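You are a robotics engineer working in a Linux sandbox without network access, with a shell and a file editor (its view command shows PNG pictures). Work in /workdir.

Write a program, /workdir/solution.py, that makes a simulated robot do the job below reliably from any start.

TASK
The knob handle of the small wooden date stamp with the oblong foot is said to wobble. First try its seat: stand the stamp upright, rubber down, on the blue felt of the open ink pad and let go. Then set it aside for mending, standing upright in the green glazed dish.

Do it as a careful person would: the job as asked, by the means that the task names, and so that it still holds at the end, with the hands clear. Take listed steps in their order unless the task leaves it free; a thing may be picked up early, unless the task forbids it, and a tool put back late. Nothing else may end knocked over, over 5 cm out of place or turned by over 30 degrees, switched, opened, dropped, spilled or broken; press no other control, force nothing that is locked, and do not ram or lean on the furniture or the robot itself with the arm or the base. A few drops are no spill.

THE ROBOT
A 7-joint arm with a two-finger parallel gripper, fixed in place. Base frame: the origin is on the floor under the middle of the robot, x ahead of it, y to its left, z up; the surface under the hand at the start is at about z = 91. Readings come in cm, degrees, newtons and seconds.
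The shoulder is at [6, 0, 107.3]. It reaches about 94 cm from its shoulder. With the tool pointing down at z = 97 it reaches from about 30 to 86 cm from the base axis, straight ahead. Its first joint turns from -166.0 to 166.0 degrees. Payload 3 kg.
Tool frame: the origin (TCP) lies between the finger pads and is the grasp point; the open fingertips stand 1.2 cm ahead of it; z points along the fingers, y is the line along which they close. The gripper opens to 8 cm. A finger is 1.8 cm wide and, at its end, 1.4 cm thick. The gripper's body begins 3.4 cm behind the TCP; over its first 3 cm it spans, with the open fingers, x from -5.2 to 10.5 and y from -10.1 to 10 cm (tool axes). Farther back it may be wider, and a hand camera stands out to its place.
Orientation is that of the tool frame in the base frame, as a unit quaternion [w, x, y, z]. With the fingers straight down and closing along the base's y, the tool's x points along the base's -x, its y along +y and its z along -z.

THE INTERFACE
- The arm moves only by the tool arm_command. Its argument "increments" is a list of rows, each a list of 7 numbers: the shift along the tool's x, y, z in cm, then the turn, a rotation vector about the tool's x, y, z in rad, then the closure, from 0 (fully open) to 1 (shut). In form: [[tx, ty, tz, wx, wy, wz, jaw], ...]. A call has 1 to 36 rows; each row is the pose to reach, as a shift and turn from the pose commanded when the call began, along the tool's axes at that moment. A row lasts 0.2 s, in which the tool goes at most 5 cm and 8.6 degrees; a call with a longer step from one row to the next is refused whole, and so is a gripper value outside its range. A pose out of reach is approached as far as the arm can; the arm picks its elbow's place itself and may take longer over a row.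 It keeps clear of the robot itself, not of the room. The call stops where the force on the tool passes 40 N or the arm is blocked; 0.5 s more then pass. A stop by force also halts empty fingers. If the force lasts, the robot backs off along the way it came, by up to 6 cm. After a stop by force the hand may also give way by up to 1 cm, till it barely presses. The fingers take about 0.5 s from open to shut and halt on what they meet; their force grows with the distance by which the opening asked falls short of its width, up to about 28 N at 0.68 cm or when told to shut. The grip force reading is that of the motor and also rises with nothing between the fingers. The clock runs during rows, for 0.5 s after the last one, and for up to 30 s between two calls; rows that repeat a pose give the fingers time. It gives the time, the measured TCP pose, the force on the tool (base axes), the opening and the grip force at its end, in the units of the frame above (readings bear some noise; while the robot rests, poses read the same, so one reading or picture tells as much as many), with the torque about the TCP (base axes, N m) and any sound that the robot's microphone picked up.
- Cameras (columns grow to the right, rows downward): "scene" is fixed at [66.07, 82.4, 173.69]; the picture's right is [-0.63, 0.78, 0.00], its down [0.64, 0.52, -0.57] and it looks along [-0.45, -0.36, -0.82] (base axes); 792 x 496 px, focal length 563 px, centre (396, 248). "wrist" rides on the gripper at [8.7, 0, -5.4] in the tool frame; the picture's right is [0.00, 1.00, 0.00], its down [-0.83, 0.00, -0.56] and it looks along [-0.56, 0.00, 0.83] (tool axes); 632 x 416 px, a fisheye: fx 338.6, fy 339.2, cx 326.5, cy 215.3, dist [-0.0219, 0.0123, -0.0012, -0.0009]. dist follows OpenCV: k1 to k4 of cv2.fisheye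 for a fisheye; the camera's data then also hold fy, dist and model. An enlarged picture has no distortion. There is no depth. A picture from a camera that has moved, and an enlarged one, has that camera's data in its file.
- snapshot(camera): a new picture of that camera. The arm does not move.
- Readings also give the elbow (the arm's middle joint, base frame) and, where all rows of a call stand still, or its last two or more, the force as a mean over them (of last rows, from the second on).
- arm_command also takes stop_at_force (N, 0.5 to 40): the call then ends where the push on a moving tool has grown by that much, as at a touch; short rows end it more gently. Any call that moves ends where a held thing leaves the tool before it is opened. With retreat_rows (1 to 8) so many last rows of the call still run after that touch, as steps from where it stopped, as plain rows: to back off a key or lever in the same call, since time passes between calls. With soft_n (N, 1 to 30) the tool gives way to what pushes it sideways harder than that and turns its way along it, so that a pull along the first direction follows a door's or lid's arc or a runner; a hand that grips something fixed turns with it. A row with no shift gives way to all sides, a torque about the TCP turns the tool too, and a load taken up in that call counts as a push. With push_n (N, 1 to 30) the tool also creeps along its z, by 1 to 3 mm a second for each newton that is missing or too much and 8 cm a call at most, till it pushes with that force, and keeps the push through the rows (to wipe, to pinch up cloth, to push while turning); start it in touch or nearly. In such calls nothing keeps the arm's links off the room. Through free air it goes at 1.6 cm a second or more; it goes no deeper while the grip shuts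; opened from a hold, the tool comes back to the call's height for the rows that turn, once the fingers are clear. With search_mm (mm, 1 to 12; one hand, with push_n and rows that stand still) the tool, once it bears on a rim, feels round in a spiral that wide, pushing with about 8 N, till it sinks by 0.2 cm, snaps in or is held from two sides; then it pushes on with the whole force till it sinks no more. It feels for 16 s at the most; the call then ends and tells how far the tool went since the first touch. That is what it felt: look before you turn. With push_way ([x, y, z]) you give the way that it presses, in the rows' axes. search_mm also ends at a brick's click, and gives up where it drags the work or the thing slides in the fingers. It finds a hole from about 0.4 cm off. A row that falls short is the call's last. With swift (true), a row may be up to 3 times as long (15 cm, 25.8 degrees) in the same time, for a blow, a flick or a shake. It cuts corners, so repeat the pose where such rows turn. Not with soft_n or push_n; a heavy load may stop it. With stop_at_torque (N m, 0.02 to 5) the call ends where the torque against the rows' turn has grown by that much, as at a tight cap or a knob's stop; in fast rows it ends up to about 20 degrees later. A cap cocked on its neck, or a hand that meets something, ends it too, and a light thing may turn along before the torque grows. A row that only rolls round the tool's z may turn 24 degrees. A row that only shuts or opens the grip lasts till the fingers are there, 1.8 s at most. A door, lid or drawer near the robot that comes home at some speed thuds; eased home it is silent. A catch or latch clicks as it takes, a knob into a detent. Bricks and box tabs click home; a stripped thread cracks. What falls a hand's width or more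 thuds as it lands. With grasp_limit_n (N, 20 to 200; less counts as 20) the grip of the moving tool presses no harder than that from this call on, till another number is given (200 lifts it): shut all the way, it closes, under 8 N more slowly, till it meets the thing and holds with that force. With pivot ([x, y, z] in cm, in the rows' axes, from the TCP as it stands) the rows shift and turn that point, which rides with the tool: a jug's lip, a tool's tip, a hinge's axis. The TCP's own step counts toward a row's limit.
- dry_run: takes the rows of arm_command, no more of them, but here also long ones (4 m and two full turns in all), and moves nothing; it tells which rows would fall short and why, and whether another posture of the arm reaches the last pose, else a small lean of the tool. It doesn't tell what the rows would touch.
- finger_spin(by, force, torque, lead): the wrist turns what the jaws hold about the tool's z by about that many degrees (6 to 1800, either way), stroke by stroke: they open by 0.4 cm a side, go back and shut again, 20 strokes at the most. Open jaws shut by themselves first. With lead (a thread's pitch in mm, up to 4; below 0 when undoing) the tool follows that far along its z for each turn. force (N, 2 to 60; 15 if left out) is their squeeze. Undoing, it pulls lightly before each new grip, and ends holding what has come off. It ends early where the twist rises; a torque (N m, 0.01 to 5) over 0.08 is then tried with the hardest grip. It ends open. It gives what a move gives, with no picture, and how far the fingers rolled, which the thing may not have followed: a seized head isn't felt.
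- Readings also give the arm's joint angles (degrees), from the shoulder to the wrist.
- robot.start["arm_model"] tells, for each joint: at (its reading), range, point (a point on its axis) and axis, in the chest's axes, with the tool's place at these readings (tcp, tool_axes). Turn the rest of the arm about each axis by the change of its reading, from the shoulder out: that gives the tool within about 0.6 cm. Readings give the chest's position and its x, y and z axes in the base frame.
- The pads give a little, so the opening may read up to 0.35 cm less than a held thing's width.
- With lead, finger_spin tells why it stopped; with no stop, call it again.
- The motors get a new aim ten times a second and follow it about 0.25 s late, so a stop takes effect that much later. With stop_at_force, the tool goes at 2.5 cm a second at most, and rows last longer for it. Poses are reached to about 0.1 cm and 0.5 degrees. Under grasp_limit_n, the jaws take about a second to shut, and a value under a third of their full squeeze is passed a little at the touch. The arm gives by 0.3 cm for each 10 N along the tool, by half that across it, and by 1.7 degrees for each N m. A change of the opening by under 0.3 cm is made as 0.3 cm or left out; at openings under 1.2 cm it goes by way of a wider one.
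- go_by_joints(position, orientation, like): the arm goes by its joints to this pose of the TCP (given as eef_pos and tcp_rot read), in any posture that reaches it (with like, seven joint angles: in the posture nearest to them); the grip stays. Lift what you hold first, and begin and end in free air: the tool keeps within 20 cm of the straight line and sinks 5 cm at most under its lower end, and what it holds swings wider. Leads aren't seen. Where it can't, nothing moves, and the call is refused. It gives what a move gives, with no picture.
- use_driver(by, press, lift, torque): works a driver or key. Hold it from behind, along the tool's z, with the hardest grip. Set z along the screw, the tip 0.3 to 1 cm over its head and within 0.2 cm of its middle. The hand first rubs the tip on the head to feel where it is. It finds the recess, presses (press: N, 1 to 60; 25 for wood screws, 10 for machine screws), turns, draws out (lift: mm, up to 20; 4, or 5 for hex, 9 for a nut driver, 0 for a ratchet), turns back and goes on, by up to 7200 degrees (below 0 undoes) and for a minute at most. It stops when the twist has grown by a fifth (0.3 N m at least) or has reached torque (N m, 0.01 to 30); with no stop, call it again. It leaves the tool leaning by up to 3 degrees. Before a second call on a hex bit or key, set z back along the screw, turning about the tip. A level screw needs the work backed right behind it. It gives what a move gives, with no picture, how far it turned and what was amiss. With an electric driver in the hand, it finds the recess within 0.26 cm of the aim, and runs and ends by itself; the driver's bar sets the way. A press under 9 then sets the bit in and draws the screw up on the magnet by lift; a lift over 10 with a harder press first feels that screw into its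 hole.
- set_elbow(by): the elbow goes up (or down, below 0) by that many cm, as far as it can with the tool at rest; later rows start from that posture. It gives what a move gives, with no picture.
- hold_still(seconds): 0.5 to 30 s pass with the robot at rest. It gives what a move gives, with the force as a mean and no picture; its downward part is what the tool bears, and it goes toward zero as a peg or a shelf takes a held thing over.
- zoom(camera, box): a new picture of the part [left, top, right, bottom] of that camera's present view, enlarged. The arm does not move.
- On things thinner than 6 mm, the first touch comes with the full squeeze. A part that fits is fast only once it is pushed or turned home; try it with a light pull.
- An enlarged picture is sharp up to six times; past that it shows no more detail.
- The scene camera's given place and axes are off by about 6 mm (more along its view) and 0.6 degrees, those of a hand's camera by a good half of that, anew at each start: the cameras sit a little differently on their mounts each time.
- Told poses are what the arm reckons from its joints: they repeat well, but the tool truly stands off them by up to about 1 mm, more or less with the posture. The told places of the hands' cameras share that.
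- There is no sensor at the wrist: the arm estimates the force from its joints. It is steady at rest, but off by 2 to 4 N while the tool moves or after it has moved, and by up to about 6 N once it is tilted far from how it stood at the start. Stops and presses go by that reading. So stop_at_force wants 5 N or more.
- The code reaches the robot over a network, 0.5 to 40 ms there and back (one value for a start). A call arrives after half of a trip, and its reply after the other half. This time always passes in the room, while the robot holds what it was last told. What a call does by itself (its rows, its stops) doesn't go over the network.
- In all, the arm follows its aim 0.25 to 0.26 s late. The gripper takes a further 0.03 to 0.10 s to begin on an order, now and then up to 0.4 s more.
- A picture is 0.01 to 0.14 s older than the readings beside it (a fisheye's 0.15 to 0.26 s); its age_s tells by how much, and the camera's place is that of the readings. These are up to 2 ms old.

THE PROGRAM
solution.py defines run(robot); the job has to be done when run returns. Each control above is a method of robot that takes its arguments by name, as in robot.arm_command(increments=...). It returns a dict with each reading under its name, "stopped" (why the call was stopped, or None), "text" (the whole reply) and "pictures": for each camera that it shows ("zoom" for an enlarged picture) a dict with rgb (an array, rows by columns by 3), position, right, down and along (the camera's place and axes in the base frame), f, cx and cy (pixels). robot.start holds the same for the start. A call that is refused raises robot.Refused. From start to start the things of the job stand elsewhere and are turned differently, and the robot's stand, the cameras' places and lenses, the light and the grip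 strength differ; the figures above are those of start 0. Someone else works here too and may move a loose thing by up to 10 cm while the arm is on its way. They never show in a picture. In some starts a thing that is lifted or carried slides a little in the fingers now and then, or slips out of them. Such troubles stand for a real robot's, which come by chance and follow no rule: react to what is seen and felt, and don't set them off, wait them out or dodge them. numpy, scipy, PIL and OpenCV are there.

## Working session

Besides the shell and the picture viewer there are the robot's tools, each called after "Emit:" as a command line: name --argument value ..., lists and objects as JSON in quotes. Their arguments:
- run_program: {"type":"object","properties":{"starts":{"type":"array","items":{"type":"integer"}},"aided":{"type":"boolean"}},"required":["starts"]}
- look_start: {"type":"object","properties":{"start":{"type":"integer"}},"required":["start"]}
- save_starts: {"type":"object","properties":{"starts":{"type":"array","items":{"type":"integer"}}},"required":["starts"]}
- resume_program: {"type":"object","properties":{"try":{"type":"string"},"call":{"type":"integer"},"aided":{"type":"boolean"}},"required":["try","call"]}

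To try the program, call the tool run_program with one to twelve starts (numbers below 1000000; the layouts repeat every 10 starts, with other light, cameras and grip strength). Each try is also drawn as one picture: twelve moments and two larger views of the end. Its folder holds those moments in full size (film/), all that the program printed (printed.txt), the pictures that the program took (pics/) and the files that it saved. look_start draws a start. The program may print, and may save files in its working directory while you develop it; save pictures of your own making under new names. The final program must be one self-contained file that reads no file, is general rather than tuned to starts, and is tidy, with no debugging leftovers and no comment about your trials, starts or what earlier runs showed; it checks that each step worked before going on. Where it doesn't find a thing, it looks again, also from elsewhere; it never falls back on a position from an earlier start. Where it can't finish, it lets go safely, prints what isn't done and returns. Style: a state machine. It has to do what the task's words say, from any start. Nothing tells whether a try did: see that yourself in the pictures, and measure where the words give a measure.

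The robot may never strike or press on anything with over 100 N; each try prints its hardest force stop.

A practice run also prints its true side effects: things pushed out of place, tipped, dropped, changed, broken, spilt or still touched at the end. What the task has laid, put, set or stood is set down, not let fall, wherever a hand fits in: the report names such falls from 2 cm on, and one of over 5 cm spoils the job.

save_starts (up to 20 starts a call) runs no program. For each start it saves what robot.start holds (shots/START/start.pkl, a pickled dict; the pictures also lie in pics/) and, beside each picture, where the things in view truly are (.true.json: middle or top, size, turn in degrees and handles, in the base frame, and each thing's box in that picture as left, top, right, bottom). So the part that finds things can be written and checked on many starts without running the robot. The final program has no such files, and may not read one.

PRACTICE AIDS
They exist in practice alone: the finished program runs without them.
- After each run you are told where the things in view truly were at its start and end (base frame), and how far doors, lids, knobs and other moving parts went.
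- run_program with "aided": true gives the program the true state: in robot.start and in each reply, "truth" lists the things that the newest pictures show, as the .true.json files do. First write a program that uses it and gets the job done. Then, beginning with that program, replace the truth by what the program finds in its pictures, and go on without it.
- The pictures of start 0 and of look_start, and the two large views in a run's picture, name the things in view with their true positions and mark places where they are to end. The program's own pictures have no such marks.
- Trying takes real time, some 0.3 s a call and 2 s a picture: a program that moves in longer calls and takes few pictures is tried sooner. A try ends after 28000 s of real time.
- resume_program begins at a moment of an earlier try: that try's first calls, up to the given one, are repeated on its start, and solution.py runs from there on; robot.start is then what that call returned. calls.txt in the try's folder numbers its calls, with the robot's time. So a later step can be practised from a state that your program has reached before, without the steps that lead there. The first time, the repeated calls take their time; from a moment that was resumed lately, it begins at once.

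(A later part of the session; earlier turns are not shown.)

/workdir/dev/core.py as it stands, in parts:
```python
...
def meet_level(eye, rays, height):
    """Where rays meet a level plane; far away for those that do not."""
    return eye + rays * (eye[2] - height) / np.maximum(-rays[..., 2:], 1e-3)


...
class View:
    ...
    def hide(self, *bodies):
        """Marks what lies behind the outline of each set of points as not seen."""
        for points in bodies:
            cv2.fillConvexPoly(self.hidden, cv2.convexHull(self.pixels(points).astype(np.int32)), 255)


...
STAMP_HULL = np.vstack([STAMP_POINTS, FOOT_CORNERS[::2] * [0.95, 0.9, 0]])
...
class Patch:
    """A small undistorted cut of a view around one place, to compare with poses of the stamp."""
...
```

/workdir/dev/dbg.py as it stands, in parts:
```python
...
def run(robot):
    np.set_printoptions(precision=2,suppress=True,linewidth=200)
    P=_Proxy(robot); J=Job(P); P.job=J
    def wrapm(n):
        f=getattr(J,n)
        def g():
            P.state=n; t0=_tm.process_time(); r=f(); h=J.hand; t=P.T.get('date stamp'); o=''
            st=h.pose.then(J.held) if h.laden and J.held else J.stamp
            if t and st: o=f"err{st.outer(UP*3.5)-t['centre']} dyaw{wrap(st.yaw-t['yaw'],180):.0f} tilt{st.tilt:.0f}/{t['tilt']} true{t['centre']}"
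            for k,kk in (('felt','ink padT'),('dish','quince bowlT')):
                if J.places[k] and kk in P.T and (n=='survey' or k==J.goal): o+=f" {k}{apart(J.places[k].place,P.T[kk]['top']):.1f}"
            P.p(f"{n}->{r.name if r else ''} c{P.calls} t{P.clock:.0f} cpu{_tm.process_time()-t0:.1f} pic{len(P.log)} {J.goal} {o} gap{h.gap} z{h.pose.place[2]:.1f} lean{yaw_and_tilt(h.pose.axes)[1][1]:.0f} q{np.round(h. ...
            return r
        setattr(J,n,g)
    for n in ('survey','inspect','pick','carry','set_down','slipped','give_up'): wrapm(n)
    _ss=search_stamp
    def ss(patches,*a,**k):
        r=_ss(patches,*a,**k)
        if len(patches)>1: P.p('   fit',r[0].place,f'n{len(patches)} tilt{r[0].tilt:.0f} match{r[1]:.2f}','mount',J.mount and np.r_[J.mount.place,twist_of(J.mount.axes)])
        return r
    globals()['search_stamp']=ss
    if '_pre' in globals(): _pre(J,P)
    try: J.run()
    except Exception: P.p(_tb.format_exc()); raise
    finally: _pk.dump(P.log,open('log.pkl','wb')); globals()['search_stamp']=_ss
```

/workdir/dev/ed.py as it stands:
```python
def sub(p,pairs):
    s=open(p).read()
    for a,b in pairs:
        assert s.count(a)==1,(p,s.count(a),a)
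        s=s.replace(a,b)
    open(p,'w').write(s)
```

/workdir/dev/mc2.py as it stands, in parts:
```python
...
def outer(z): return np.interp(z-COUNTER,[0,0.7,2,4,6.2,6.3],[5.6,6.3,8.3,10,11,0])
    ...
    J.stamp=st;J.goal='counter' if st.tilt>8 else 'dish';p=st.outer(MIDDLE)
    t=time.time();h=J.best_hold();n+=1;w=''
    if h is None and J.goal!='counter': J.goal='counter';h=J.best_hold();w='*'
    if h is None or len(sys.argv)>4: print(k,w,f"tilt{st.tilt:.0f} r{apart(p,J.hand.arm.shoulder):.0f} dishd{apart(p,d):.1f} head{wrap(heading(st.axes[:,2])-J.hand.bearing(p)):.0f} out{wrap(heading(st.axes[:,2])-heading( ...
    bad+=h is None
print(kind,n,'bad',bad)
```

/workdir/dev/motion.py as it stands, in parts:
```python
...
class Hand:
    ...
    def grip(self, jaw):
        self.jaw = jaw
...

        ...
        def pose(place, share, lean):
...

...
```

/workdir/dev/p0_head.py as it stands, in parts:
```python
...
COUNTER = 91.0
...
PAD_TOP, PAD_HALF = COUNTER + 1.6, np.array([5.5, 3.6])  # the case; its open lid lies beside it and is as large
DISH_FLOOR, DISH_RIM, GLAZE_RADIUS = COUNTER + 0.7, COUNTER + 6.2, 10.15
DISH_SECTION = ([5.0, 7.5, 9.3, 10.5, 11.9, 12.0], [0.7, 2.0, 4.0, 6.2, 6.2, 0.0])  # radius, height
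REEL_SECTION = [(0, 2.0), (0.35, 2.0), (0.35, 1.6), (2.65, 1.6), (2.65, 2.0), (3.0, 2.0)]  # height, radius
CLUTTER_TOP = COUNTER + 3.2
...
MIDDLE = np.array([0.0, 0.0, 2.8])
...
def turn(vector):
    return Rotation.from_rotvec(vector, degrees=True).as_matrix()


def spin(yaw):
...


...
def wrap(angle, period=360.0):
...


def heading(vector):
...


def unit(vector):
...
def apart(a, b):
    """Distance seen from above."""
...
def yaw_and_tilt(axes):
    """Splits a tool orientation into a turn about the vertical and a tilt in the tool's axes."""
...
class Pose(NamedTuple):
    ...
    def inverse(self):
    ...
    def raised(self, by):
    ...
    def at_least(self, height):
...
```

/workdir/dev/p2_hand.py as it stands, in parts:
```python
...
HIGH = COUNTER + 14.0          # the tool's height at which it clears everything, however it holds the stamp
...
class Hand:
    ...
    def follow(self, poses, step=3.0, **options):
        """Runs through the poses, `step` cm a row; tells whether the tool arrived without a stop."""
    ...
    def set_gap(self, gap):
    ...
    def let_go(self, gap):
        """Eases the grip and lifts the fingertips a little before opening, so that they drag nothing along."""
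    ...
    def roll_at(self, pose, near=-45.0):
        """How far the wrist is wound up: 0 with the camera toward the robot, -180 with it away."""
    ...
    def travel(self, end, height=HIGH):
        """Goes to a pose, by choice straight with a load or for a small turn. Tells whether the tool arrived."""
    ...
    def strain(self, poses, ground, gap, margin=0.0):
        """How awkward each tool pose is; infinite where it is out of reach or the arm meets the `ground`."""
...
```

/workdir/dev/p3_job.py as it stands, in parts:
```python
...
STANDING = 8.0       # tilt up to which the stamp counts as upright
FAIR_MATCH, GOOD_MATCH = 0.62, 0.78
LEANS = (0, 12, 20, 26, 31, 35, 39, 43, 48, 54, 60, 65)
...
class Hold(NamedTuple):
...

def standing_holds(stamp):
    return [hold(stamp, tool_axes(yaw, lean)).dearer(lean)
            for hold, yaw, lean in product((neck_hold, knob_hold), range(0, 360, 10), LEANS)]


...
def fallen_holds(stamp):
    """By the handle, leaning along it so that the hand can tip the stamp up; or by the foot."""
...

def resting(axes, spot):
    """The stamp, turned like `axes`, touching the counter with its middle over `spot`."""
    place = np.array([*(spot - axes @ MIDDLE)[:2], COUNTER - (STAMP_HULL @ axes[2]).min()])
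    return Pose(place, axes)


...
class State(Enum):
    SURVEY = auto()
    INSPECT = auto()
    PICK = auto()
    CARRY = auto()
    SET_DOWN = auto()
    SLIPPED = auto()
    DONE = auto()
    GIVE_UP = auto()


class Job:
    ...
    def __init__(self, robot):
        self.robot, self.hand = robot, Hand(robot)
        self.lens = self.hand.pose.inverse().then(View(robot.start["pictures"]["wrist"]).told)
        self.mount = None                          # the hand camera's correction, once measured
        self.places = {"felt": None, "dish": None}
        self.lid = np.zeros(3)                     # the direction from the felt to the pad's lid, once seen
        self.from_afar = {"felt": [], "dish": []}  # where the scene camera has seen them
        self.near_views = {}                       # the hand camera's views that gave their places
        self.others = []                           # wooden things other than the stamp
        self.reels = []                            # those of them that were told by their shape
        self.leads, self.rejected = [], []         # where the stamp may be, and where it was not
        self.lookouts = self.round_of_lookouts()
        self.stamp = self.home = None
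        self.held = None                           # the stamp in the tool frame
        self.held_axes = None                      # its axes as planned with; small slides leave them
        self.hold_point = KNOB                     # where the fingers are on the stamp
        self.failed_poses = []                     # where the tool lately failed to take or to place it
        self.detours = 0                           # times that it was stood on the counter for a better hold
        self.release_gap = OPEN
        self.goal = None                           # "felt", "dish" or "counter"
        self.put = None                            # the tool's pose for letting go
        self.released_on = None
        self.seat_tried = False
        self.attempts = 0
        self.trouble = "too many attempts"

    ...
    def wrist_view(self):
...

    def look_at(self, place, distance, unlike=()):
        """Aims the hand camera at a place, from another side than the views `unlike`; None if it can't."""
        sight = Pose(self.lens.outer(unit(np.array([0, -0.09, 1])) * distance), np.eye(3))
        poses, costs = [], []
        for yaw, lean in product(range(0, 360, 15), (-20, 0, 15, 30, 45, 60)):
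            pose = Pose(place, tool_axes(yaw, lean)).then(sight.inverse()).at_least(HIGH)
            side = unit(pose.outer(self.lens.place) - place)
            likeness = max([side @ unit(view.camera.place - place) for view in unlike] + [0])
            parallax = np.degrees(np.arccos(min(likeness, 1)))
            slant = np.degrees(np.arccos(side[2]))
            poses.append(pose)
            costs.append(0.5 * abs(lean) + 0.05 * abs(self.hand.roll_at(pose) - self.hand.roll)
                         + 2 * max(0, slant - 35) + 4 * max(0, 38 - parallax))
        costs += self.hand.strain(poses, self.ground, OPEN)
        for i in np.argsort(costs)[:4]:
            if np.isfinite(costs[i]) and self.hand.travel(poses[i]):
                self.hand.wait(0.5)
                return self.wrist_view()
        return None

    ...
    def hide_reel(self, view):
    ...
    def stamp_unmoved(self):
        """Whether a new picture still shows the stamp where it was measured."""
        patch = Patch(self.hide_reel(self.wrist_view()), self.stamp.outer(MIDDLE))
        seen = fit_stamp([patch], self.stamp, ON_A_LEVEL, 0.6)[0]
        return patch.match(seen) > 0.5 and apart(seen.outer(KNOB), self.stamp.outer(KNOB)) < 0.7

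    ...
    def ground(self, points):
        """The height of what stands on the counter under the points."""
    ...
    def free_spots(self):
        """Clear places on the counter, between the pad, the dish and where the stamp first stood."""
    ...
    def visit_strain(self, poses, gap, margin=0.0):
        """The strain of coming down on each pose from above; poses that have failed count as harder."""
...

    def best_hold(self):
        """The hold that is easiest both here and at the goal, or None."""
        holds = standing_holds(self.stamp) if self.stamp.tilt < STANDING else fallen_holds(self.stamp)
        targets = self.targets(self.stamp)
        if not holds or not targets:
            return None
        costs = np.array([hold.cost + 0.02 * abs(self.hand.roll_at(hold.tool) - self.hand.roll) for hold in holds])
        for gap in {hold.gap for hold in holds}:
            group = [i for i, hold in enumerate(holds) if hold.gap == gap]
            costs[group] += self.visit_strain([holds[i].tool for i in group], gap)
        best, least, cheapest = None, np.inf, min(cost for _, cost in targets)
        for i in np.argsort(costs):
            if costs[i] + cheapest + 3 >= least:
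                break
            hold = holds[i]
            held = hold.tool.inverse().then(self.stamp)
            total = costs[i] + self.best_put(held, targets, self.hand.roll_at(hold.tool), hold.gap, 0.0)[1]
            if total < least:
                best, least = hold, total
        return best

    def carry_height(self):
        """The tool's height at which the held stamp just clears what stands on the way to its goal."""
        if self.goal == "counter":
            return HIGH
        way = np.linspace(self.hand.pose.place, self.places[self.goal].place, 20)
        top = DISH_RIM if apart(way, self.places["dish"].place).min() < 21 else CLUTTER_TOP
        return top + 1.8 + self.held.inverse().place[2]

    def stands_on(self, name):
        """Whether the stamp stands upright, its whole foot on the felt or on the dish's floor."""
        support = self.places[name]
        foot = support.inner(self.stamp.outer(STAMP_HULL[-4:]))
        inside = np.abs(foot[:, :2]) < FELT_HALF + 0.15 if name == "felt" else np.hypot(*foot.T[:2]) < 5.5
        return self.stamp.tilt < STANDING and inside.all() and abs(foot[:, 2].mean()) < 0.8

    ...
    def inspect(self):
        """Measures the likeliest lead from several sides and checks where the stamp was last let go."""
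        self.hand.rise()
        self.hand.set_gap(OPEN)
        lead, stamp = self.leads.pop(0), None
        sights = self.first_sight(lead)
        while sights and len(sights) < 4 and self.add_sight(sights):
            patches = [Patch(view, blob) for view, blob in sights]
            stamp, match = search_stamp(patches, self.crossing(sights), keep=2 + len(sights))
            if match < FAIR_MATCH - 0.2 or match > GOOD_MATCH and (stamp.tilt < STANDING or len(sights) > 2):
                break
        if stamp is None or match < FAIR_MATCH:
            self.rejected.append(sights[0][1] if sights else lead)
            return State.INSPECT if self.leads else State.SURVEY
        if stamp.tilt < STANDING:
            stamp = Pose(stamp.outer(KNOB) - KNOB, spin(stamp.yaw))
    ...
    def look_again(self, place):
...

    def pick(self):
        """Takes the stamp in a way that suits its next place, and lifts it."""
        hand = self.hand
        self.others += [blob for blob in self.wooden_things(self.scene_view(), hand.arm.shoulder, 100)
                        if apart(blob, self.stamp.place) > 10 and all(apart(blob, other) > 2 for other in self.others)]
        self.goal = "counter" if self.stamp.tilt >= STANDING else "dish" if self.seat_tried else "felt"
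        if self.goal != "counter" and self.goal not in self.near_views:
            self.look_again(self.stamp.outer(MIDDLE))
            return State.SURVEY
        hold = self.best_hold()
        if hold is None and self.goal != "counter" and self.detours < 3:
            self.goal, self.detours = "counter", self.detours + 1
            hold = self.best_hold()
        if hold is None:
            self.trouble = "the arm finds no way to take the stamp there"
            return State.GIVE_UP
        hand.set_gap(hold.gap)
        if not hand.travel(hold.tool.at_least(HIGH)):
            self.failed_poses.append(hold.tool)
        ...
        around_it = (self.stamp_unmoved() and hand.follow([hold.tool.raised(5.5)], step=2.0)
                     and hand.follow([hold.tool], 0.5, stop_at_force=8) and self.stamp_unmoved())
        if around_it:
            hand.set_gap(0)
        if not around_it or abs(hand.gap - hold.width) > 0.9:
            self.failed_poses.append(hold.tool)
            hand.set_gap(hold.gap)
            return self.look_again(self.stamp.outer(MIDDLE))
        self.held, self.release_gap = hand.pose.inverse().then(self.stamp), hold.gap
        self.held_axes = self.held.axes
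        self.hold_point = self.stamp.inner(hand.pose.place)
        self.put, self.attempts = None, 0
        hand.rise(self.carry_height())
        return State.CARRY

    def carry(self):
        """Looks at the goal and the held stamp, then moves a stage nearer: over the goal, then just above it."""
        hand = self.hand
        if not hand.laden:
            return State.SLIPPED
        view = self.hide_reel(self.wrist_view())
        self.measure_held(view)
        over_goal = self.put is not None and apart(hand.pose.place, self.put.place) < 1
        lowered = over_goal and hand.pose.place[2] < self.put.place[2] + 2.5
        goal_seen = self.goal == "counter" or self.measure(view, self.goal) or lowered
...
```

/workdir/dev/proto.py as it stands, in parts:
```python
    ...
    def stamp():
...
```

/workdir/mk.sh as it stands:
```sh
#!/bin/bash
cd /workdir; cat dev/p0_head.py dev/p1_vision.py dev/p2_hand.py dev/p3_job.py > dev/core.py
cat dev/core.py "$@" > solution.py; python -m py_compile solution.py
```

```bash
cd /workdir && python - <<'E'
import sys; sys.path.insert(0,'dev')
from ed import sub
sub('dev/p0_head.py',[
('''DISH_FLOOR, DISH_RIM, GLAZE_RADIUS = COUNTER + 0.7, COUNTER + 6.2, 10.15
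DISH_SECTION = ([5.0, 7.5, 9.3, 10.5, 11.9, 12.0], [0.7, 2.0, 4.0, 6.2, 6.2, 0.0])  # radius, height
''','''DISH_FLOOR, DISH_RIM = COUNTER + 0.7, COUNTER + 6.2
DISH_RADIUS, GLAZE_RADIUS = 11.0, 10.15
DISH_SECTION = ([5.0, 7.5, 9.3, 10.5, 11.5, 11.6], [0.7, 2.0, 4.0, 6.2, 6.2, 0.0])  # radius, height
''')])
s=open('dev/p3_job.py').read()
old=s[s.index('        hold = self.best_hold()\n        if hold is None and'):s.index('        self.held, self.release_gap = hand.pose.inverse()')]
sub('dev/p3_job.py',[
('''def standing_holds(stamp):''','''def standing_holds(stamp):'''),
('''def resting(axes, spot):''','''def holds_of(stamp):
    return standing_holds(stamp) if stamp.tilt < STANDING else fallen_holds(stamp)


def pinches(stamp):
    """Holds that will do for dragging the stamp: also with the hand turned aside, canted or less open."""
    holds = []
    for hold, (skew, cant) in product(holds_of(stamp), ((0, 0), (-20, 0), (20, 0), (0, -12), (0, 12))):
        if hold.width < 4 or not (skew or cant):
            tool = Pose(hold.tool.place, spin(skew) @ hold.tool.axes @ turn([cant, 0, 0]))
            holds.append(Hold(tool, hold.width, min(hold.gap, 4.6 + 3.4 * (hold.width > 2.8)),
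                              hold.cost + abs(skew) + 2 * abs(cant)))
    return holds


def resting(axes, spot):'''),
('''    PICK = auto()
''','''    PICK = auto()
    PULL_OUT = auto()
'''),
('''        self.detours = 0                           # times that it was stood on the counter for a better hold
''','''        self.detours = 0                           # times that it was moved on the counter for a better hold
'''),
('''        poses, costs = [], []
        for yaw, lean in product(range(0, 360, 15), (-20, 0, 15, 30, 45, 60)):
''','''        poses, costs, dish = [], [], self.places["dish"]
        for yaw, lean in product(range(0, 360, 15), (-20, 0, 15, 30, 45, 60)):
'''),
('''                         + 2 * max(0, slant - 35) + 4 * max(0, 38 - parallax))
''','''                         + 2 * max(0, slant - 35) + 4 * max(0, 38 - parallax))
            if dish and apart(place, dish.place) > 8:
                costs[-1] += 12 * max(0, 4 - self.off_rim(pose.outer(self.lens.place), place))
'''),
('''    def look_at(self, place, distance, unlike=()):''','''    def off_rim(self, eye, place):
        """How far outside the dish's rim the line of sight to a place passes."""
        return apart(meet_level(eye, unit(place - eye), DISH_RIM), self.places["dish"].place) - DISH_RADIUS

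    def patch(self, view, place):
        """The cut of a view around a thing; of one that is not in the dish, the dish may hide a part."""
        if self.off_rim(view.camera.place, place) > 0:
            rim = [spin(yaw) @ [DISH_RADIUS + 0.2, 0, DISH_RIM - DISH_FLOOR] for yaw in range(0, 360, 10)]
            if apart(place, self.places["dish"].place) < DISH_RADIUS + 8:
                view.hide(self.places["dish"].place + rim)
        return Patch(view, place)

    def look_at(self, place, distance, unlike=()):'''),
('patch = Patch(self.hide_reel(self.wrist_view()), self.stamp.outer(MIDDLE))','patch = self.patch(self.hide_reel(self.wrist_view()), self.stamp.outer(MIDDLE))'),
('patches = [Patch(view, blob) for view, blob in sights]','patches = [self.patch(view, blob) for view, blob in sights]'),
('''    def best_hold(self):
        """The hold that is easiest both here and at the goal, or None."""
        holds = standing_holds(self.stamp) if self.stamp.tilt < STANDING else fallen_holds(self.stamp)
        targets = self.targets(self.stamp)
        if not holds or not targets:
            return None
        costs = np.array([hold.cost + 0.02 * abs(self.hand.roll_at(hold.tool) - self.hand.roll) for hold in holds])
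        for gap in {hold.gap for hold in holds}:
            group = [i for i, hold in enumerate(holds) if hold.gap == gap]
            costs[group] += self.visit_strain([holds[i].tool for i in group], gap)
        best,''','''    def hold_costs(self, holds):
        costs = np.array([hold.cost + 0.02 * abs(self.hand.roll_at(hold.tool) - self.hand.roll) for hold in holds])
        for gap in {hold.gap for hold in holds}:
            group = [i for i, hold in enumerate(holds) if hold.gap == gap]
            costs[group] += self.visit_strain([holds[i].tool for i in group], gap)
        return costs

    def best_hold(self):
        """The hold that is easiest both here and at the goal, or None."""
        holds, targets = holds_of(self.stamp), self.targets(self.stamp)
        if not holds or not targets:
            return None
        costs = self.hold_costs(holds)
        best,'''),
('''    def carry_height(self):''','''    def best_drag(self):
        """A pinch and a short shift that bring the stamp into the open, or None."""
        spot, hull = self.free_spots()[0][0], self.stamp.outer(STAMP_HULL)

        def awkwardness(shift):
            way = hull + np.linspace(0, 1, 7)[:, None, None] * shift
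            return 0.2 * np.count_nonzero(self.ground(way) > way[..., 2] + 0.3) + apart(self.stamp.place + shift, spot)

        shifts = sorted((spin(yaw) @ [7.0, 0, 0.3] for yaw in range(0, 360, 15)), key=awkwardness)[:4]
        holds = pinches(self.stamp)
        costs = self.hold_costs(holds)
        for shift, i in product(shifts, np.argsort(costs)[:12]):
            way = [Pose(holds[i].tool.place + share * shift, holds[i].tool.axes) for share in (0.3, 0.6, 1)]
            if np.isfinite(costs[i] + self.hand.strain(way, self.ground, holds[i].gap).sum()):
                return holds[i], shift
        return None

    def carry_height(self):'''),
(old,'''        from_dish = apart(self.stamp.outer(STAMP_HULL), self.places["dish"].place)
        under_rim = from_dish.min() < DISH_RADIUS + 0.5 and self.stamp.outer(STAMP_HULL)[:, 2].min() < COUNTER + 0.5 < from_dish.mean() * 10.5
        hold = None if under_rim else self.best_hold()
        if hold is None and not under_rim and self.goal != "counter" and self.detours < 3:
            self.goal, self.detours = "counter", self.detours + 1
            hold = self.best_hold()
        if hold is None:
            return State.PULL_OUT
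        if not self.grip(hold):
            return self.look_again(self.stamp.outer(MIDDLE))
'''),
('''    def pick(self):
''','''    def grip(self, hold):
        """Comes down around the stamp and closes on it, if it still lies as measured; tells whether it is held."""
        hand = self.hand
        hand.set_gap(hold.gap)
        around_it = (hand.travel(hold.tool.at_least(HIGH)) and self.stamp_unmoved()
                     and hand.follow([hold.tool.raised(5.5)], step=2.0)
                     and hand.follow([hold.tool], 0.5, stop_at_force=8) and self.stamp_unmoved())
        if around_it:
            hand.set_gap(0)
            if abs(hand.gap - hold.width) < 0.9:
                return True
        self.failed_poses.append(hold.tool)
        hand.set_gap(hold.gap)
        return False

    def pick(self):
'''),
('''    def carry(self):
''','''    def pull_out(self):
        """Drags a stamp that lies under the dish's rim, or where it can't be taken well, into the open."""
        hand = self.hand
        in_dish = apart(self.stamp.outer(MIDDLE), self.places["dish"].place) < IN_DISH
        drag = None if in_dish or self.detours >= 6 else self.best_drag()
        if drag is None:
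            self.trouble = "the arm finds no way to take the stamp there"
            return State.GIVE_UP
        hold, shift = drag
        self.detours += 1
        if not self.grip(hold):
            return self.look_again(self.stamp.outer(MIDDLE))
        hand.follow([Pose(hand.pose.place + shift, hand.pose.axes)], step=0.5, stop_at_force=10)
        hand.follow([hand.pose.raised(-shift[2])], step=0.12, stop_at_force=5)
        hand.let_go(hold.gap)
        return self.look_again(self.stamp.outer(MIDDLE) + shift)

    def carry(self):
'''),
('''        from_dish = apart(self.stamp.outer(STAMP_HULL), self.places["dish"].place)
        under_rim = from_dish.min() < DISH_RADIUS + 0.5 and self.stamp.outer(STAMP_HULL)[:, 2].min() < COUNTER + 0.5 < from_dish.mean() * 10.5
        hold = None if under_rim else self.best_hold()
        if hold is None and not under_rim and self.goal''','''        if self.under_rim():
            return State.PULL_OUT
        hold = self.best_hold()
        if hold is None and self.goal'''),
('''    def stands_on(self, name):''','''    def under_rim(self):
        """Whether the stamp lies beside the dish and partly under its wall, so that it can't go straight up."""
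        dish = self.places["dish"].place
        return (apart(self.stamp.outer(MIDDLE), dish) > IN_DISH
                and apart(self.stamp.outer(STAMP_HULL), dish).min() < DISH_RADIUS + 0.6)

    def stands_on(self, name):'''),
('if dish and apart(place, dish.place) > 8:','if dish and apart(place, dish.place) > IN_DISH:'),
('''FAIR_MATCH, GOOD_MATCH''','''IN_DISH = 8.0        # distance from the dish's middle up to which a thing can only be inside it
FAIR_MATCH, GOOD_MATCH'''),
('''        if self.off_rim(view.camera.place, place) > 0:
            rim = [spin(yaw) @ [DISH_RADIUS + 0.2, 0, DISH_RIM - DISH_FLOOR] for yaw in range(0, 360, 10)]
            if apart(place, self.places["dish"].place) < DISH_RADIUS + 8:
                view.hide(self.places["dish"].place + rim)
''','''        if 0 < self.off_rim(view.camera.place, place) < 8:
            rim = [spin(yaw) @ [DISH_RADIUS + 0.2, 0, DISH_RIM - DISH_FLOOR] for yaw in range(0, 360, 10)]
            view.hide(self.places["dish"].place + rim)
'''),
])
sub('dev/dbg.py',[("'pick','carry'","'pick','pull_out','carry'")])
sub('dev/mc2.py',[("""    t=time.time();h=J.best_hold();n+=1;w=''
    if h is None and J.goal!='counter': J.goal='counter';h=J.best_hold();w='*'
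    if h is None or len(sys.argv)>4: print(k,w,""","""    t=time.time();u=J.under_rim();h=None if u else J.best_hold();n+=1;w='U'*int(u);D=None
    if h is None and not u and J.goal!='counter': J.goal='counter';h=J.best_hold();w='*'
    if h is None:
        D=J.best_drag()
        if D: w+=f" drag w{D[0].width} c{D[0].cost:.0f} z{D[0].tool.place[2]:.1f} tilt{yaw_and_tilt(D[0].tool.axes)[1][:2].round()} way{wrap(heading(D[1])-heading(p-d)):.0f}"
    if h is None or len(sys.argv)>4: print(k,w,"""),("bad+=h is None","bad+=h is None and D is None")])
E
./mk.sh dev/dbg.py; awk 'length>120{print FILENAME": "FNR": "length}' dev/p[0-3]*.py
export OMP_NUM_THREADS=1 OPENBLAS_NUM_THREADS=1; (python dev/mc2.py 1 100 rim > /tmp/a) & (python dev/mc2.py 2 100 rim > /tmp/b); wait; cat /tmp/a /tmp/b
```

```text
4 U drag w1.75 c5 z94.9 tilt[0. 0.] way50 tilt0 r65 dishd12.7 head-29 out-70 None 1s
5 U drag w1.85 c27 z93.7 tilt[ -1. -12.] way-8 tilt91 r52 dishd13.2 head-149 out80 None 1s
0 U drag w1.85 c25 z93.2 tilt[  1. -12.] way-2 tilt91 r62 dishd13.8 head22 out-79 None 1s
8 U drag w1.85 c25 z93.2 tilt[ 1. 12.] way53 tilt91 r66 dishd14.1 head115 out69 None 1s
2 U tilt0 r97 dishd12.7 head-42 out-71 None 1s
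8 U drag w1.85 c47 z93.7 tilt[ 1. 12.] way33 tilt91 r63 dishd12.2 head-166 out142 None 1s
4 U drag w1.75 c6 z92.7 tilt[ 0. 38.] way-16 tilt91 r55 dishd14.9 head39 out-46 None 1s
0 U drag w1.85 c21 z96.2 tilt[23.  0.] way32 tilt113 r63 dishd13.9 head162 out65 None 1s
5 U drag w1.85 c25 z93.2 tilt[ 1. 12.] way30 tilt91 r60 dishd14.4 head180 out91 None 1s
5 U drag w3.0 c10 z96.2 tilt[-0. 12.] way11 tilt113 r62 dishd12.5 head-76 out-156 None 1s
1 U drag w1.85 c47 z93.7 tilt[-1. 12.] way-16 tilt91 r57 dishd12.2 head-38 out-142 None 1s
2 U tilt113 r89 dishd13.3 head55 out-19 None 1s
9 U drag w3.0 c26 z96.2 tilt[0. 0.] way8 tilt113 r63 dishd12.1 head-63 out-155 None 0s
3 U drag w1.75 c9 z92.9 tilt[-0. 38.] way-22 tilt91 r62 dishd15.3 head81 out-50 None 1s
7 U drag w2.7 c110 z96.5 tilt[-11.  26.] way68 tilt0 r85 dishd13.0 head-49 out-127 None 1s
2 U tilt113 r94 dishd12.9 head31 out-19 None 1s
2 U drag w3.0 c66 z97.0 tilt[ 24. -26.] way-17 tilt113 r85 dishd13.1 head12 out-78 None 1s
0 U drag w1.85 c26 z94.1 tilt[ 1. -0.] way2 tilt91 r63 dishd12.4 head3 out-95 None 1s
6 U drag w6.0 c10 z93.2 tilt[-0. 12.] way54 tilt91 r74 dishd13.2 head-94 out167 None 1s
9 U drag w1.75 c5 z93.5 tilt[ 0. 15.] way33 tilt113 r62 dishd13.2 head72 out-24 None 1s
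9 U drag w1.85 c27 z93.7 tilt[-1. 12.] way56 tilt91 r70 dishd12.9 head-47 out-107 None 1s
8 U drag w1.85 c77 z97.0 tilt[-11.  24.] way43 tilt113 r63 dishd12.4 head-174 out129 None 0s
4 U drag w1.75 c3 z93.3 tilt[ 0. 30.] way-32 tilt113 r51 dishd13.3 head97 out-6 None 1s
1 U drag w1.85 c27 z93.7 tilt[-1. 12.] way45 tilt91 r64 dishd13.4 head-35 out-107 None 1s
1 U drag w1.85 c27 z93.7 tilt[ -1. -12.] way30 tilt91 r61 dishd13.0 head-148 out125 None 1s
9 U drag w1.85 c32 z93.2 tilt[ 1. 36.] way50 tilt91 r72 dishd13.3 head-169 out140 None 1s
9 U drag w1.85 c27 z93.7 tilt[  1. -12.] way-34 tilt91 r55 dishd12.1 head39 out-98 None 1s
8 U drag w1.75 c3 z93.3 tilt[-0. 30.] way52 tilt113 r66 dishd15.2 head40 out-7 None 1s
5 U drag w1.85 c27 z93.7 tilt[ -1. -12.] way-17 tilt91 r52 dishd12.1 head-97 out120 None 1s
6 U drag w2.7 c79 z92.7 tilt[  0. -15.] way20 tilt91 r80 dishd13.5 head132 out59 None 1s
0 U drag w1.75 c22 z93.4 tilt[  0. -24.] way51 tilt113 r68 dishd14.1 head137 out59 None 1s
6 U drag w1.75 c5 z94.9 tilt[0. 0.] way-65 tilt0 r64 dishd12.9 head-32 out145 None 1s
3 U drag w1.85 c27 z93.7 tilt[  1. -12.] way-42 tilt91 r61 dishd12.9 head51 out-104 None 1s
5 U drag w1.85 c47 z93.7 tilt[-1. 12.] way-20 tilt91 r53 dishd11.8 head-11 out-140 None 0s
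9 U drag w1.85 c32 z93.2 tilt[ 1. 36.] way45 tilt91 r64 dishd12.7 head-141 out135 None 1s
2  tilt113 r98 dishd15.6 head-178 out144 None 1s
9 U drag w1.75 c8 z92.9 tilt[-0. 30.] way26 tilt91 r64 dishd14.2 head60 out-27 None 1s
2  tilt113 r96 dishd15.6 head45 out-2 None 1s
2 U drag w1.75 c27 z92.9 tilt[ -0. -24.] way86 tilt91 r81 dishd13.6 head142 out34 None 1s
5 U drag w1.85 c27 z93.7 tilt[ 1. 12.] way53 tilt91 r65 dishd12.6 head154 out86 None 1s
0 U drag w1.75 c5 z94.9 tilt[0. 0.] way12 tilt0 r62 dishd12.5 head-50 out-153 None 1s
9 U drag w6.0 c12 z93.7 tilt[-0. 12.] way25 tilt91 r70 dishd12.6 head-91 out-152 None 1s
9 U drag w1.75 c4 z92.7 tilt[ 0. 15.] way57 tilt91 r73 dishd13.0 head55 out10 None 1s
2 U tilt113 r98 dishd13.6 head-160 out176 None 1s
8 U drag w6.0 c10 z93.2 tilt[ 0. 12.] way2 tilt91 r57 dishd12.5 head-115 out164 None 1s
8 U drag w1.85 c45 z93.2 tilt[-1. 12.] way7 tilt91 r61 dishd11.2 head-60 out-123 None 0s
5 U drag w3.0 c6 z96.2 tilt[0. 0.] way21 tilt113 r68 dishd12.5 head-123 out-180 None 1s
0 U drag w1.85 c26 z97.0 tilt[23. -0.] way1 tilt113 r63 dishd12.4 head7 out-93 None 1s
4 U drag w1.85 c27 z93.7 tilt[-1. 12.] way36 tilt91 r60 dishd13.2 head-45 out-111 None 1s
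8 U drag w6.0 c10 z93.2 tilt[ 0. 12.] way29 tilt91 r68 dishd12.9 head-144 out-173 None 1s
7 U drag w1.85 c57 z94.1 tilt[-12. -26.] way78 tilt91 r84 dishd13.6 head-152 out124 None 1s
8 U drag w1.85 c27 z93.7 tilt[-1. 12.] way61 tilt91 r68 dishd13.3 head-29 out-57 None 1s
1 U drag w1.75 c5 z94.9 tilt[0. 0.] way-77 tilt0 r53 dishd12.6 head-26 out103 None 1s
8 U drag w1.85 c25 z93.2 tilt[ 1. 12.] way61 tilt91 r69 dishd12.8 head82 out78 None 1s
4 U drag w3.0 c6 z96.2 tilt[0. 0.] way29 tilt113 r59 dishd14.0 head-111 out178 None 1s
5 U drag w1.75 c4 z92.7 tilt[-0. 15.] way36 tilt91 r62 dishd14.8 head-83 out-166 None 1s
4 U drag w1.85 c27 z93.7 tilt[-1. 12.] way47 tilt91 r62 dishd13.5 head-23 out-78 None 1s
4 U drag w1.75 c18 z93.1 tilt[-0. 30.] way-22 tilt113 r54 dishd13.6 head55 out-37 None 1s
4 U drag w6.0 c12 z93.7 tilt[ 0. 12.] way18 tilt91 r62 dishd12.4 head-98 out-154 None 1s
6 U drag w1.85 c27 z93.7 tilt[ -1. -12.] way65 tilt91 r74 dishd11.7 head-137 out119 None 1s
4 U drag w1.85 c36 z97.0 tilt[-25.  34.] way51 tilt113 r63 dishd13.1 head-15 out-67 None 1s
0 U drag w1.75 c6 z92.7 tilt[-0. 30.] way46 tilt91 r69 dishd12.2 head68 out-1 None 1s
1 U drag w1.85 c44 z96.7 tilt[-23.   0.] way15 tilt113 r57 dishd13.4 head-139 out119 None 1s
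2 U drag w3.0 c66 z97.0 tilt[ 24. -26.] way-16 tilt113 r85 dishd13.1 head17 out-72 None 1s
8 U drag w1.75 c4 z92.7 tilt[ 0. 15.] way67 tilt91 r69 dishd13.3 head38 out15 None 1s
2 U drag w1.75 c23 z92.9 tilt[ -0. -30.] way111 tilt91 r83 dishd13.9 head143 out46 None 1s
2 U drag w6.0 c14 z93.2 tilt[ -0. -26.] way42 tilt91 r78 dishd13.1 head-73 out165 None 1s
5 U drag w1.75 c18 z93.0 tilt[  0. -24.] way12 tilt113 r52 dishd14.3 head-180 out57 None 1s
0 U drag w1.85 c27 z93.7 tilt[  1. -12.] way40 tilt91 r68 dishd13.8 head18 out-56 None 1s
8 U drag w3.0 c6 z96.2 tilt[0. 0.] way71 tilt113 r70 dishd14.1 head14 out-5 None 1s
3 U drag w6.0 c6 z93.2 tilt[0. 0.] way61 tilt91 r78 dishd14.5 head-88 out-150 None 1s
5 U drag w1.85 c47 z93.7 tilt[ -1. -12.] way9 tilt91 r54 dishd11.4 head-106 out124 None 1s
7 U drag w1.85 c32 z93.2 tilt[-1. 36.] way11 tilt91 r74 dishd12.4 head3 out-135 None 1s
1 U drag w6.0 c12 z93.7 tilt[  0. -12.] way-38 tilt91 r53 dishd13.4 head-27 out-155 None 1s
4 U drag w1.75 c4 z92.7 tilt[-0. 15.] way64 tilt91 r69 dishd15.2 head-137 out-165 None 1s
rim 90 bad 6
7 U tilt91 r97 dishd14.2 head162 out158 None 1s
2 U tilt91 r88 dishd14.0 head-83 out-161 None 1s
3 U drag w6.0 c14 z93.2 tilt[  0. -26.] way-20 tilt91 r63 dishd14.4 head-6 out-135 None 1s
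5 U drag w6.0 c12 z93.7 tilt[  0. -12.] way-18 tilt91 r51 dishd13.2 head-48 out170 None 1s
6 U drag w3.0 c10 z96.2 tilt[ 0. 12.] way41 tilt113 r71 dishd12.9 head-96 out152 None 1s
5 U drag w1.85 c27 z93.7 tilt[ -1. -12.] way27 tilt91 r59 dishd12.6 head-139 out127 None 1s
5 U drag w3.0 c30 z96.2 tilt[ 0. 12.] way20 tilt113 r65 dishd12.9 head-61 out-132 None 0s
6 U tilt91 r86 dishd12.3 head-51 out-93 None 1s
4 U drag w1.75 c5 z94.9 tilt[0. 0.] way-5 tilt0 r54 dishd12.6 head-34 out-125 None 1s
3 U drag w6.0 c12 z93.7 tilt[ -0. -12.] way24 tilt91 r66 dishd13.8 head-70 out176 None 1s
1 U drag w1.75 c6 z92.7 tilt[-0. 30.] way-2 tilt91 r57 dishd14.2 head85 out-18 None 1s
7  tilt91 r85 dishd15.3 head82 out4 None 1s
9 U drag w1.75 c6 z92.7 tilt[ 0. 30.] way19 tilt91 r62 dishd12.4 head107 out12 None 1s
9 U drag w1.75 c5 z94.9 tilt[0. 0.] way50 tilt0 r66 dishd12.9 head-51 out-130 None 1s
3 U drag w1.85 c27 z93.7 tilt[ -1. -12.] way11 tilt91 r65 dishd11.6 head-111 out119 None 1s
4 U drag w6.0 c10 z93.2 tilt[-0. 12.] way35 tilt91 r60 dishd13.8 head-122 out172 None 1s
9 U drag w1.75 c6 z92.7 tilt[ 0. 30.] way41 tilt91 r67 dishd12.3 head81 out7 None 1s
4 U drag w1.75 c16 z94.9 tilt[-0. 12.] way-67 tilt0 r43 dishd12.3 head-21 out158 None 1s
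8 U drag w6.0 c10 z93.2 tilt[-0. 12.] way-20 tilt91 r56 dishd14.3 head-93 out-179 None 1s
9 U drag w1.75 c16 z94.9 tilt[-0. 12.] way0 tilt0 r58 dishd12.2 head-49 out-165 None 1s
8 U drag w1.85 c25 z93.2 tilt[-1. 12.] way-12 tilt91 r58 dishd14.9 head1 out-76 None 1s
9 U drag w1.85 c45 z96.2 tilt[23. 11.] way79 tilt113 r74 dishd13.5 head99 out60 None 1s
1 U drag w1.75 c20 z92.7 tilt[-0. 30.] way17 tilt91 r61 dishd12.9 head60 out-26 None 1s
9 U drag w1.85 c32 z93.2 tilt[ 1. 36.] way34 tilt91 r71 dishd12.3 head-172 out136 None 1s
4 U drag w6.0 c12 z93.7 tilt[-0. 12.] way74 tilt91 r67 dishd14.5 head176 out144 None 1s
2 U tilt0 r88 dishd13.8 head-47 out-127 None 1s
3 U drag w1.85 c27 z93.7 tilt[  1. -12.] way19 tilt91 r68 dishd13.5 head37 out-67 None 1s
6 U drag w3.0 c26 z96.2 tilt[0. 0.] way8 tilt113 r69 dishd11.9 head-78 out149 None 0s
8 U drag w6.0 c12 z93.7 tilt[-0. 12.] way66 tilt91 r65 dishd14.7 head-170 out141 None 1s
3 U drag w1.75 c5 z94.9 tilt[0. 0.] way26 tilt0 r66 dishd13.5 head-42 out-154 None 1s
4 U drag w3.0 c10 z96.2 tilt[-0. 12.] way-21 tilt113 r54 dishd13.6 head-52 out-144 None 1s
2 U tilt113 r81 dishd14.0 head131 out23 None 1s
4 U drag w6.0 c12 z93.7 tilt[ -0. -12.] way-24 tilt91 r50 dishd13.4 head-54 out-163 None 1s
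7 * drag w1.75 c48 z94.7 tilt[ 0. 48.] way102 tilt0 r87 dishd15.7 head-50 out-123 None 2s
5 U drag w1.85 c45 z93.2 tilt[ 1. 12.] way38 tilt91 r70 dishd11.4 head172 out130 None 1s
1 U drag w1.85 c41 z96.2 tilt[23.  0.] way-80 tilt113 r49 dishd13.3 head48 out-112 None 1s
6 U tilt91 r88 dishd14.8 head-139 out-177 None 1s
6 U drag w1.75 c23 z93.4 tilt[-0. 15.] way61 tilt113 r72 dishd14.1 head52 out-53 None 1s
2 U tilt91 r92 dishd12.6 head-80 out-137 None 1s
8 U drag w1.75 c5 z94.9 tilt[0. 0.] way-67 tilt0 r47 dishd12.6 head-64 out158 None 1s
7 U drag w6.0 c10 z93.2 tilt[ -0. -12.] way30 tilt91 r80 dishd12.8 head-55 out-157 None 1s
5 U drag w1.85 c47 z93.7 tilt[-1. 12.] way2 tilt91 r61 dishd12.3 head-58 out-146 None 1s
8 U drag w6.0 c12 z93.7 tilt[  0. -12.] way-7 tilt91 r59 dishd14.2 head-71 out-144 None 1s
6  tilt113 r89 dishd13.3 head-62 out-91 None 1s
1 U drag w1.75 c5 z94.9 tilt[0. 0.] way-32 tilt0 r54 dishd12.3 head-45 out-167 None 1s
2 U tilt91 r91 dishd12.5 head-71 out-133 None 1s
4 U drag w1.85 c25 z93.2 tilt[-1. 12.] way46 tilt91 r63 dishd14.5 head-19 out-75 None 1s
9 U drag w1.85 c26 z94.1 tilt[1. 0.] way62 tilt91 r74 dishd13.3 head99 out58 None 1s
3 U drag w1.85 c27 z93.7 tilt[  1. -12.] way-16 tilt91 r64 dishd13.4 head57 out-68 None 1s
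3 U drag w1.75 c18 z93.1 tilt[ 0. 30.] way26 tilt113 r70 dishd13.3 head66 out-30 None 1s
2 U drag w1.85 c27 z93.7 tilt[  1. -12.] way47 tilt91 r79 dishd13.1 head24 out-94 None 1s
1 U drag w1.85 c25 z93.2 tilt[-1. 12.] way69 tilt91 r72 dishd13.6 head-21 out-59 None 1s
4 U drag w1.85 c45 z93.2 tilt[-1. 12.] way-21 tilt91 r54 dishd11.6 head-38 out-131 None 1s
4 U drag w1.75 c3 z93.3 tilt[-0. 30.] way-5 tilt113 r54 dishd14.4 head101 out12 None 1s
7 U drag w3.0 c14 z96.2 tilt[ -0. -26.] way37 tilt113 r78 dishd12.5 head-78 out172 None 1s
3 U drag w6.0 c12 z93.7 tilt[  0. -12.] way-22 tilt91 r60 dishd12.9 head-9 out165 None 1s
6 U tilt91 r81 dishd13.6 head95 out26 None 1s
9 U tilt91 r76 dishd13.1 head-3 out-30 None 1s
4 U drag w1.85 c24 z96.7 tilt[23. -0.] way-53 tilt113 r47 dishd12.9 head49 out-77 None 1s
9 U tilt91 r74 dishd11.1 head-101 out-128 None 1s
7 U drag w1.75 c30 z93.4 tilt[10. 38.] way71 tilt113 r82 dishd13.0 head99 out9 None 1s
7 U drag w3.0 c26 z96.2 tilt[0. 0.] way12 tilt113 r72 dishd12.7 head3 out-151 None 0s
5 U drag w1.85 c27 z93.7 tilt[  1. -12.] way-43 tilt91 r50 dishd12.1 head49 out-107 None 1s
2 U drag w1.85 c24 z96.7 tilt[-23.  -0.] way29 tilt113 r76 dishd13.2 head-146 out77 None 1s
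9 U tilt113 r66 dishd12.5 head172 out96 None 1s
2 U drag w3.0 c46 z96.7 tilt[ 9. 46.] way-5 tilt113 r84 dishd13.3 head-76 out-168 None 1s
9 U drag w6.0 c6 z93.2 tilt[0. 0.] way-1 tilt91 r57 dishd15.0 head-62 out-176 None 1s
1 U drag w3.0 c6 z96.2 tilt[0. 0.] way-13 tilt113 r51 dishd12.2 head-37 out171 None 1s
4 U drag w1.85 c27 z93.7 tilt[ -1. -12.] way-16 tilt91 r52 dishd11.4 head-141 out116 None 1s
2 U tilt0 r88 dishd12.8 head-46 out-125 None 1s
8 U drag w1.75 c4 z92.7 tilt[-0. 15.] way78 tilt91 r70 dishd14.6 head42 out17 None 1s
1 U drag w6.0 c10 z94.1 tilt[0. 0.] way-31 tilt91 r49 dishd12.6 head-8 out177 None 1s
1 U drag w1.75 c6 z92.7 tilt[-0. 30.] way3 tilt91 r58 dishd13.0 head99 out-0 None 1s
0 U drag w1.85 c53 z94.1 tilt[11. 12.] way74 tilt91 r79 dishd13.5 head-35 out-53 None 1s
6 U drag w6.0 c12 z93.7 tilt[  0. -12.] way60 tilt91 r72 dishd13.3 head-79 out173 None 1s
3 U drag w1.85 c21 z93.2 tilt[ 1. -0.] way53 tilt91 r76 dishd12.5 head167 out96 None 1s
rim 96 bad 15
```

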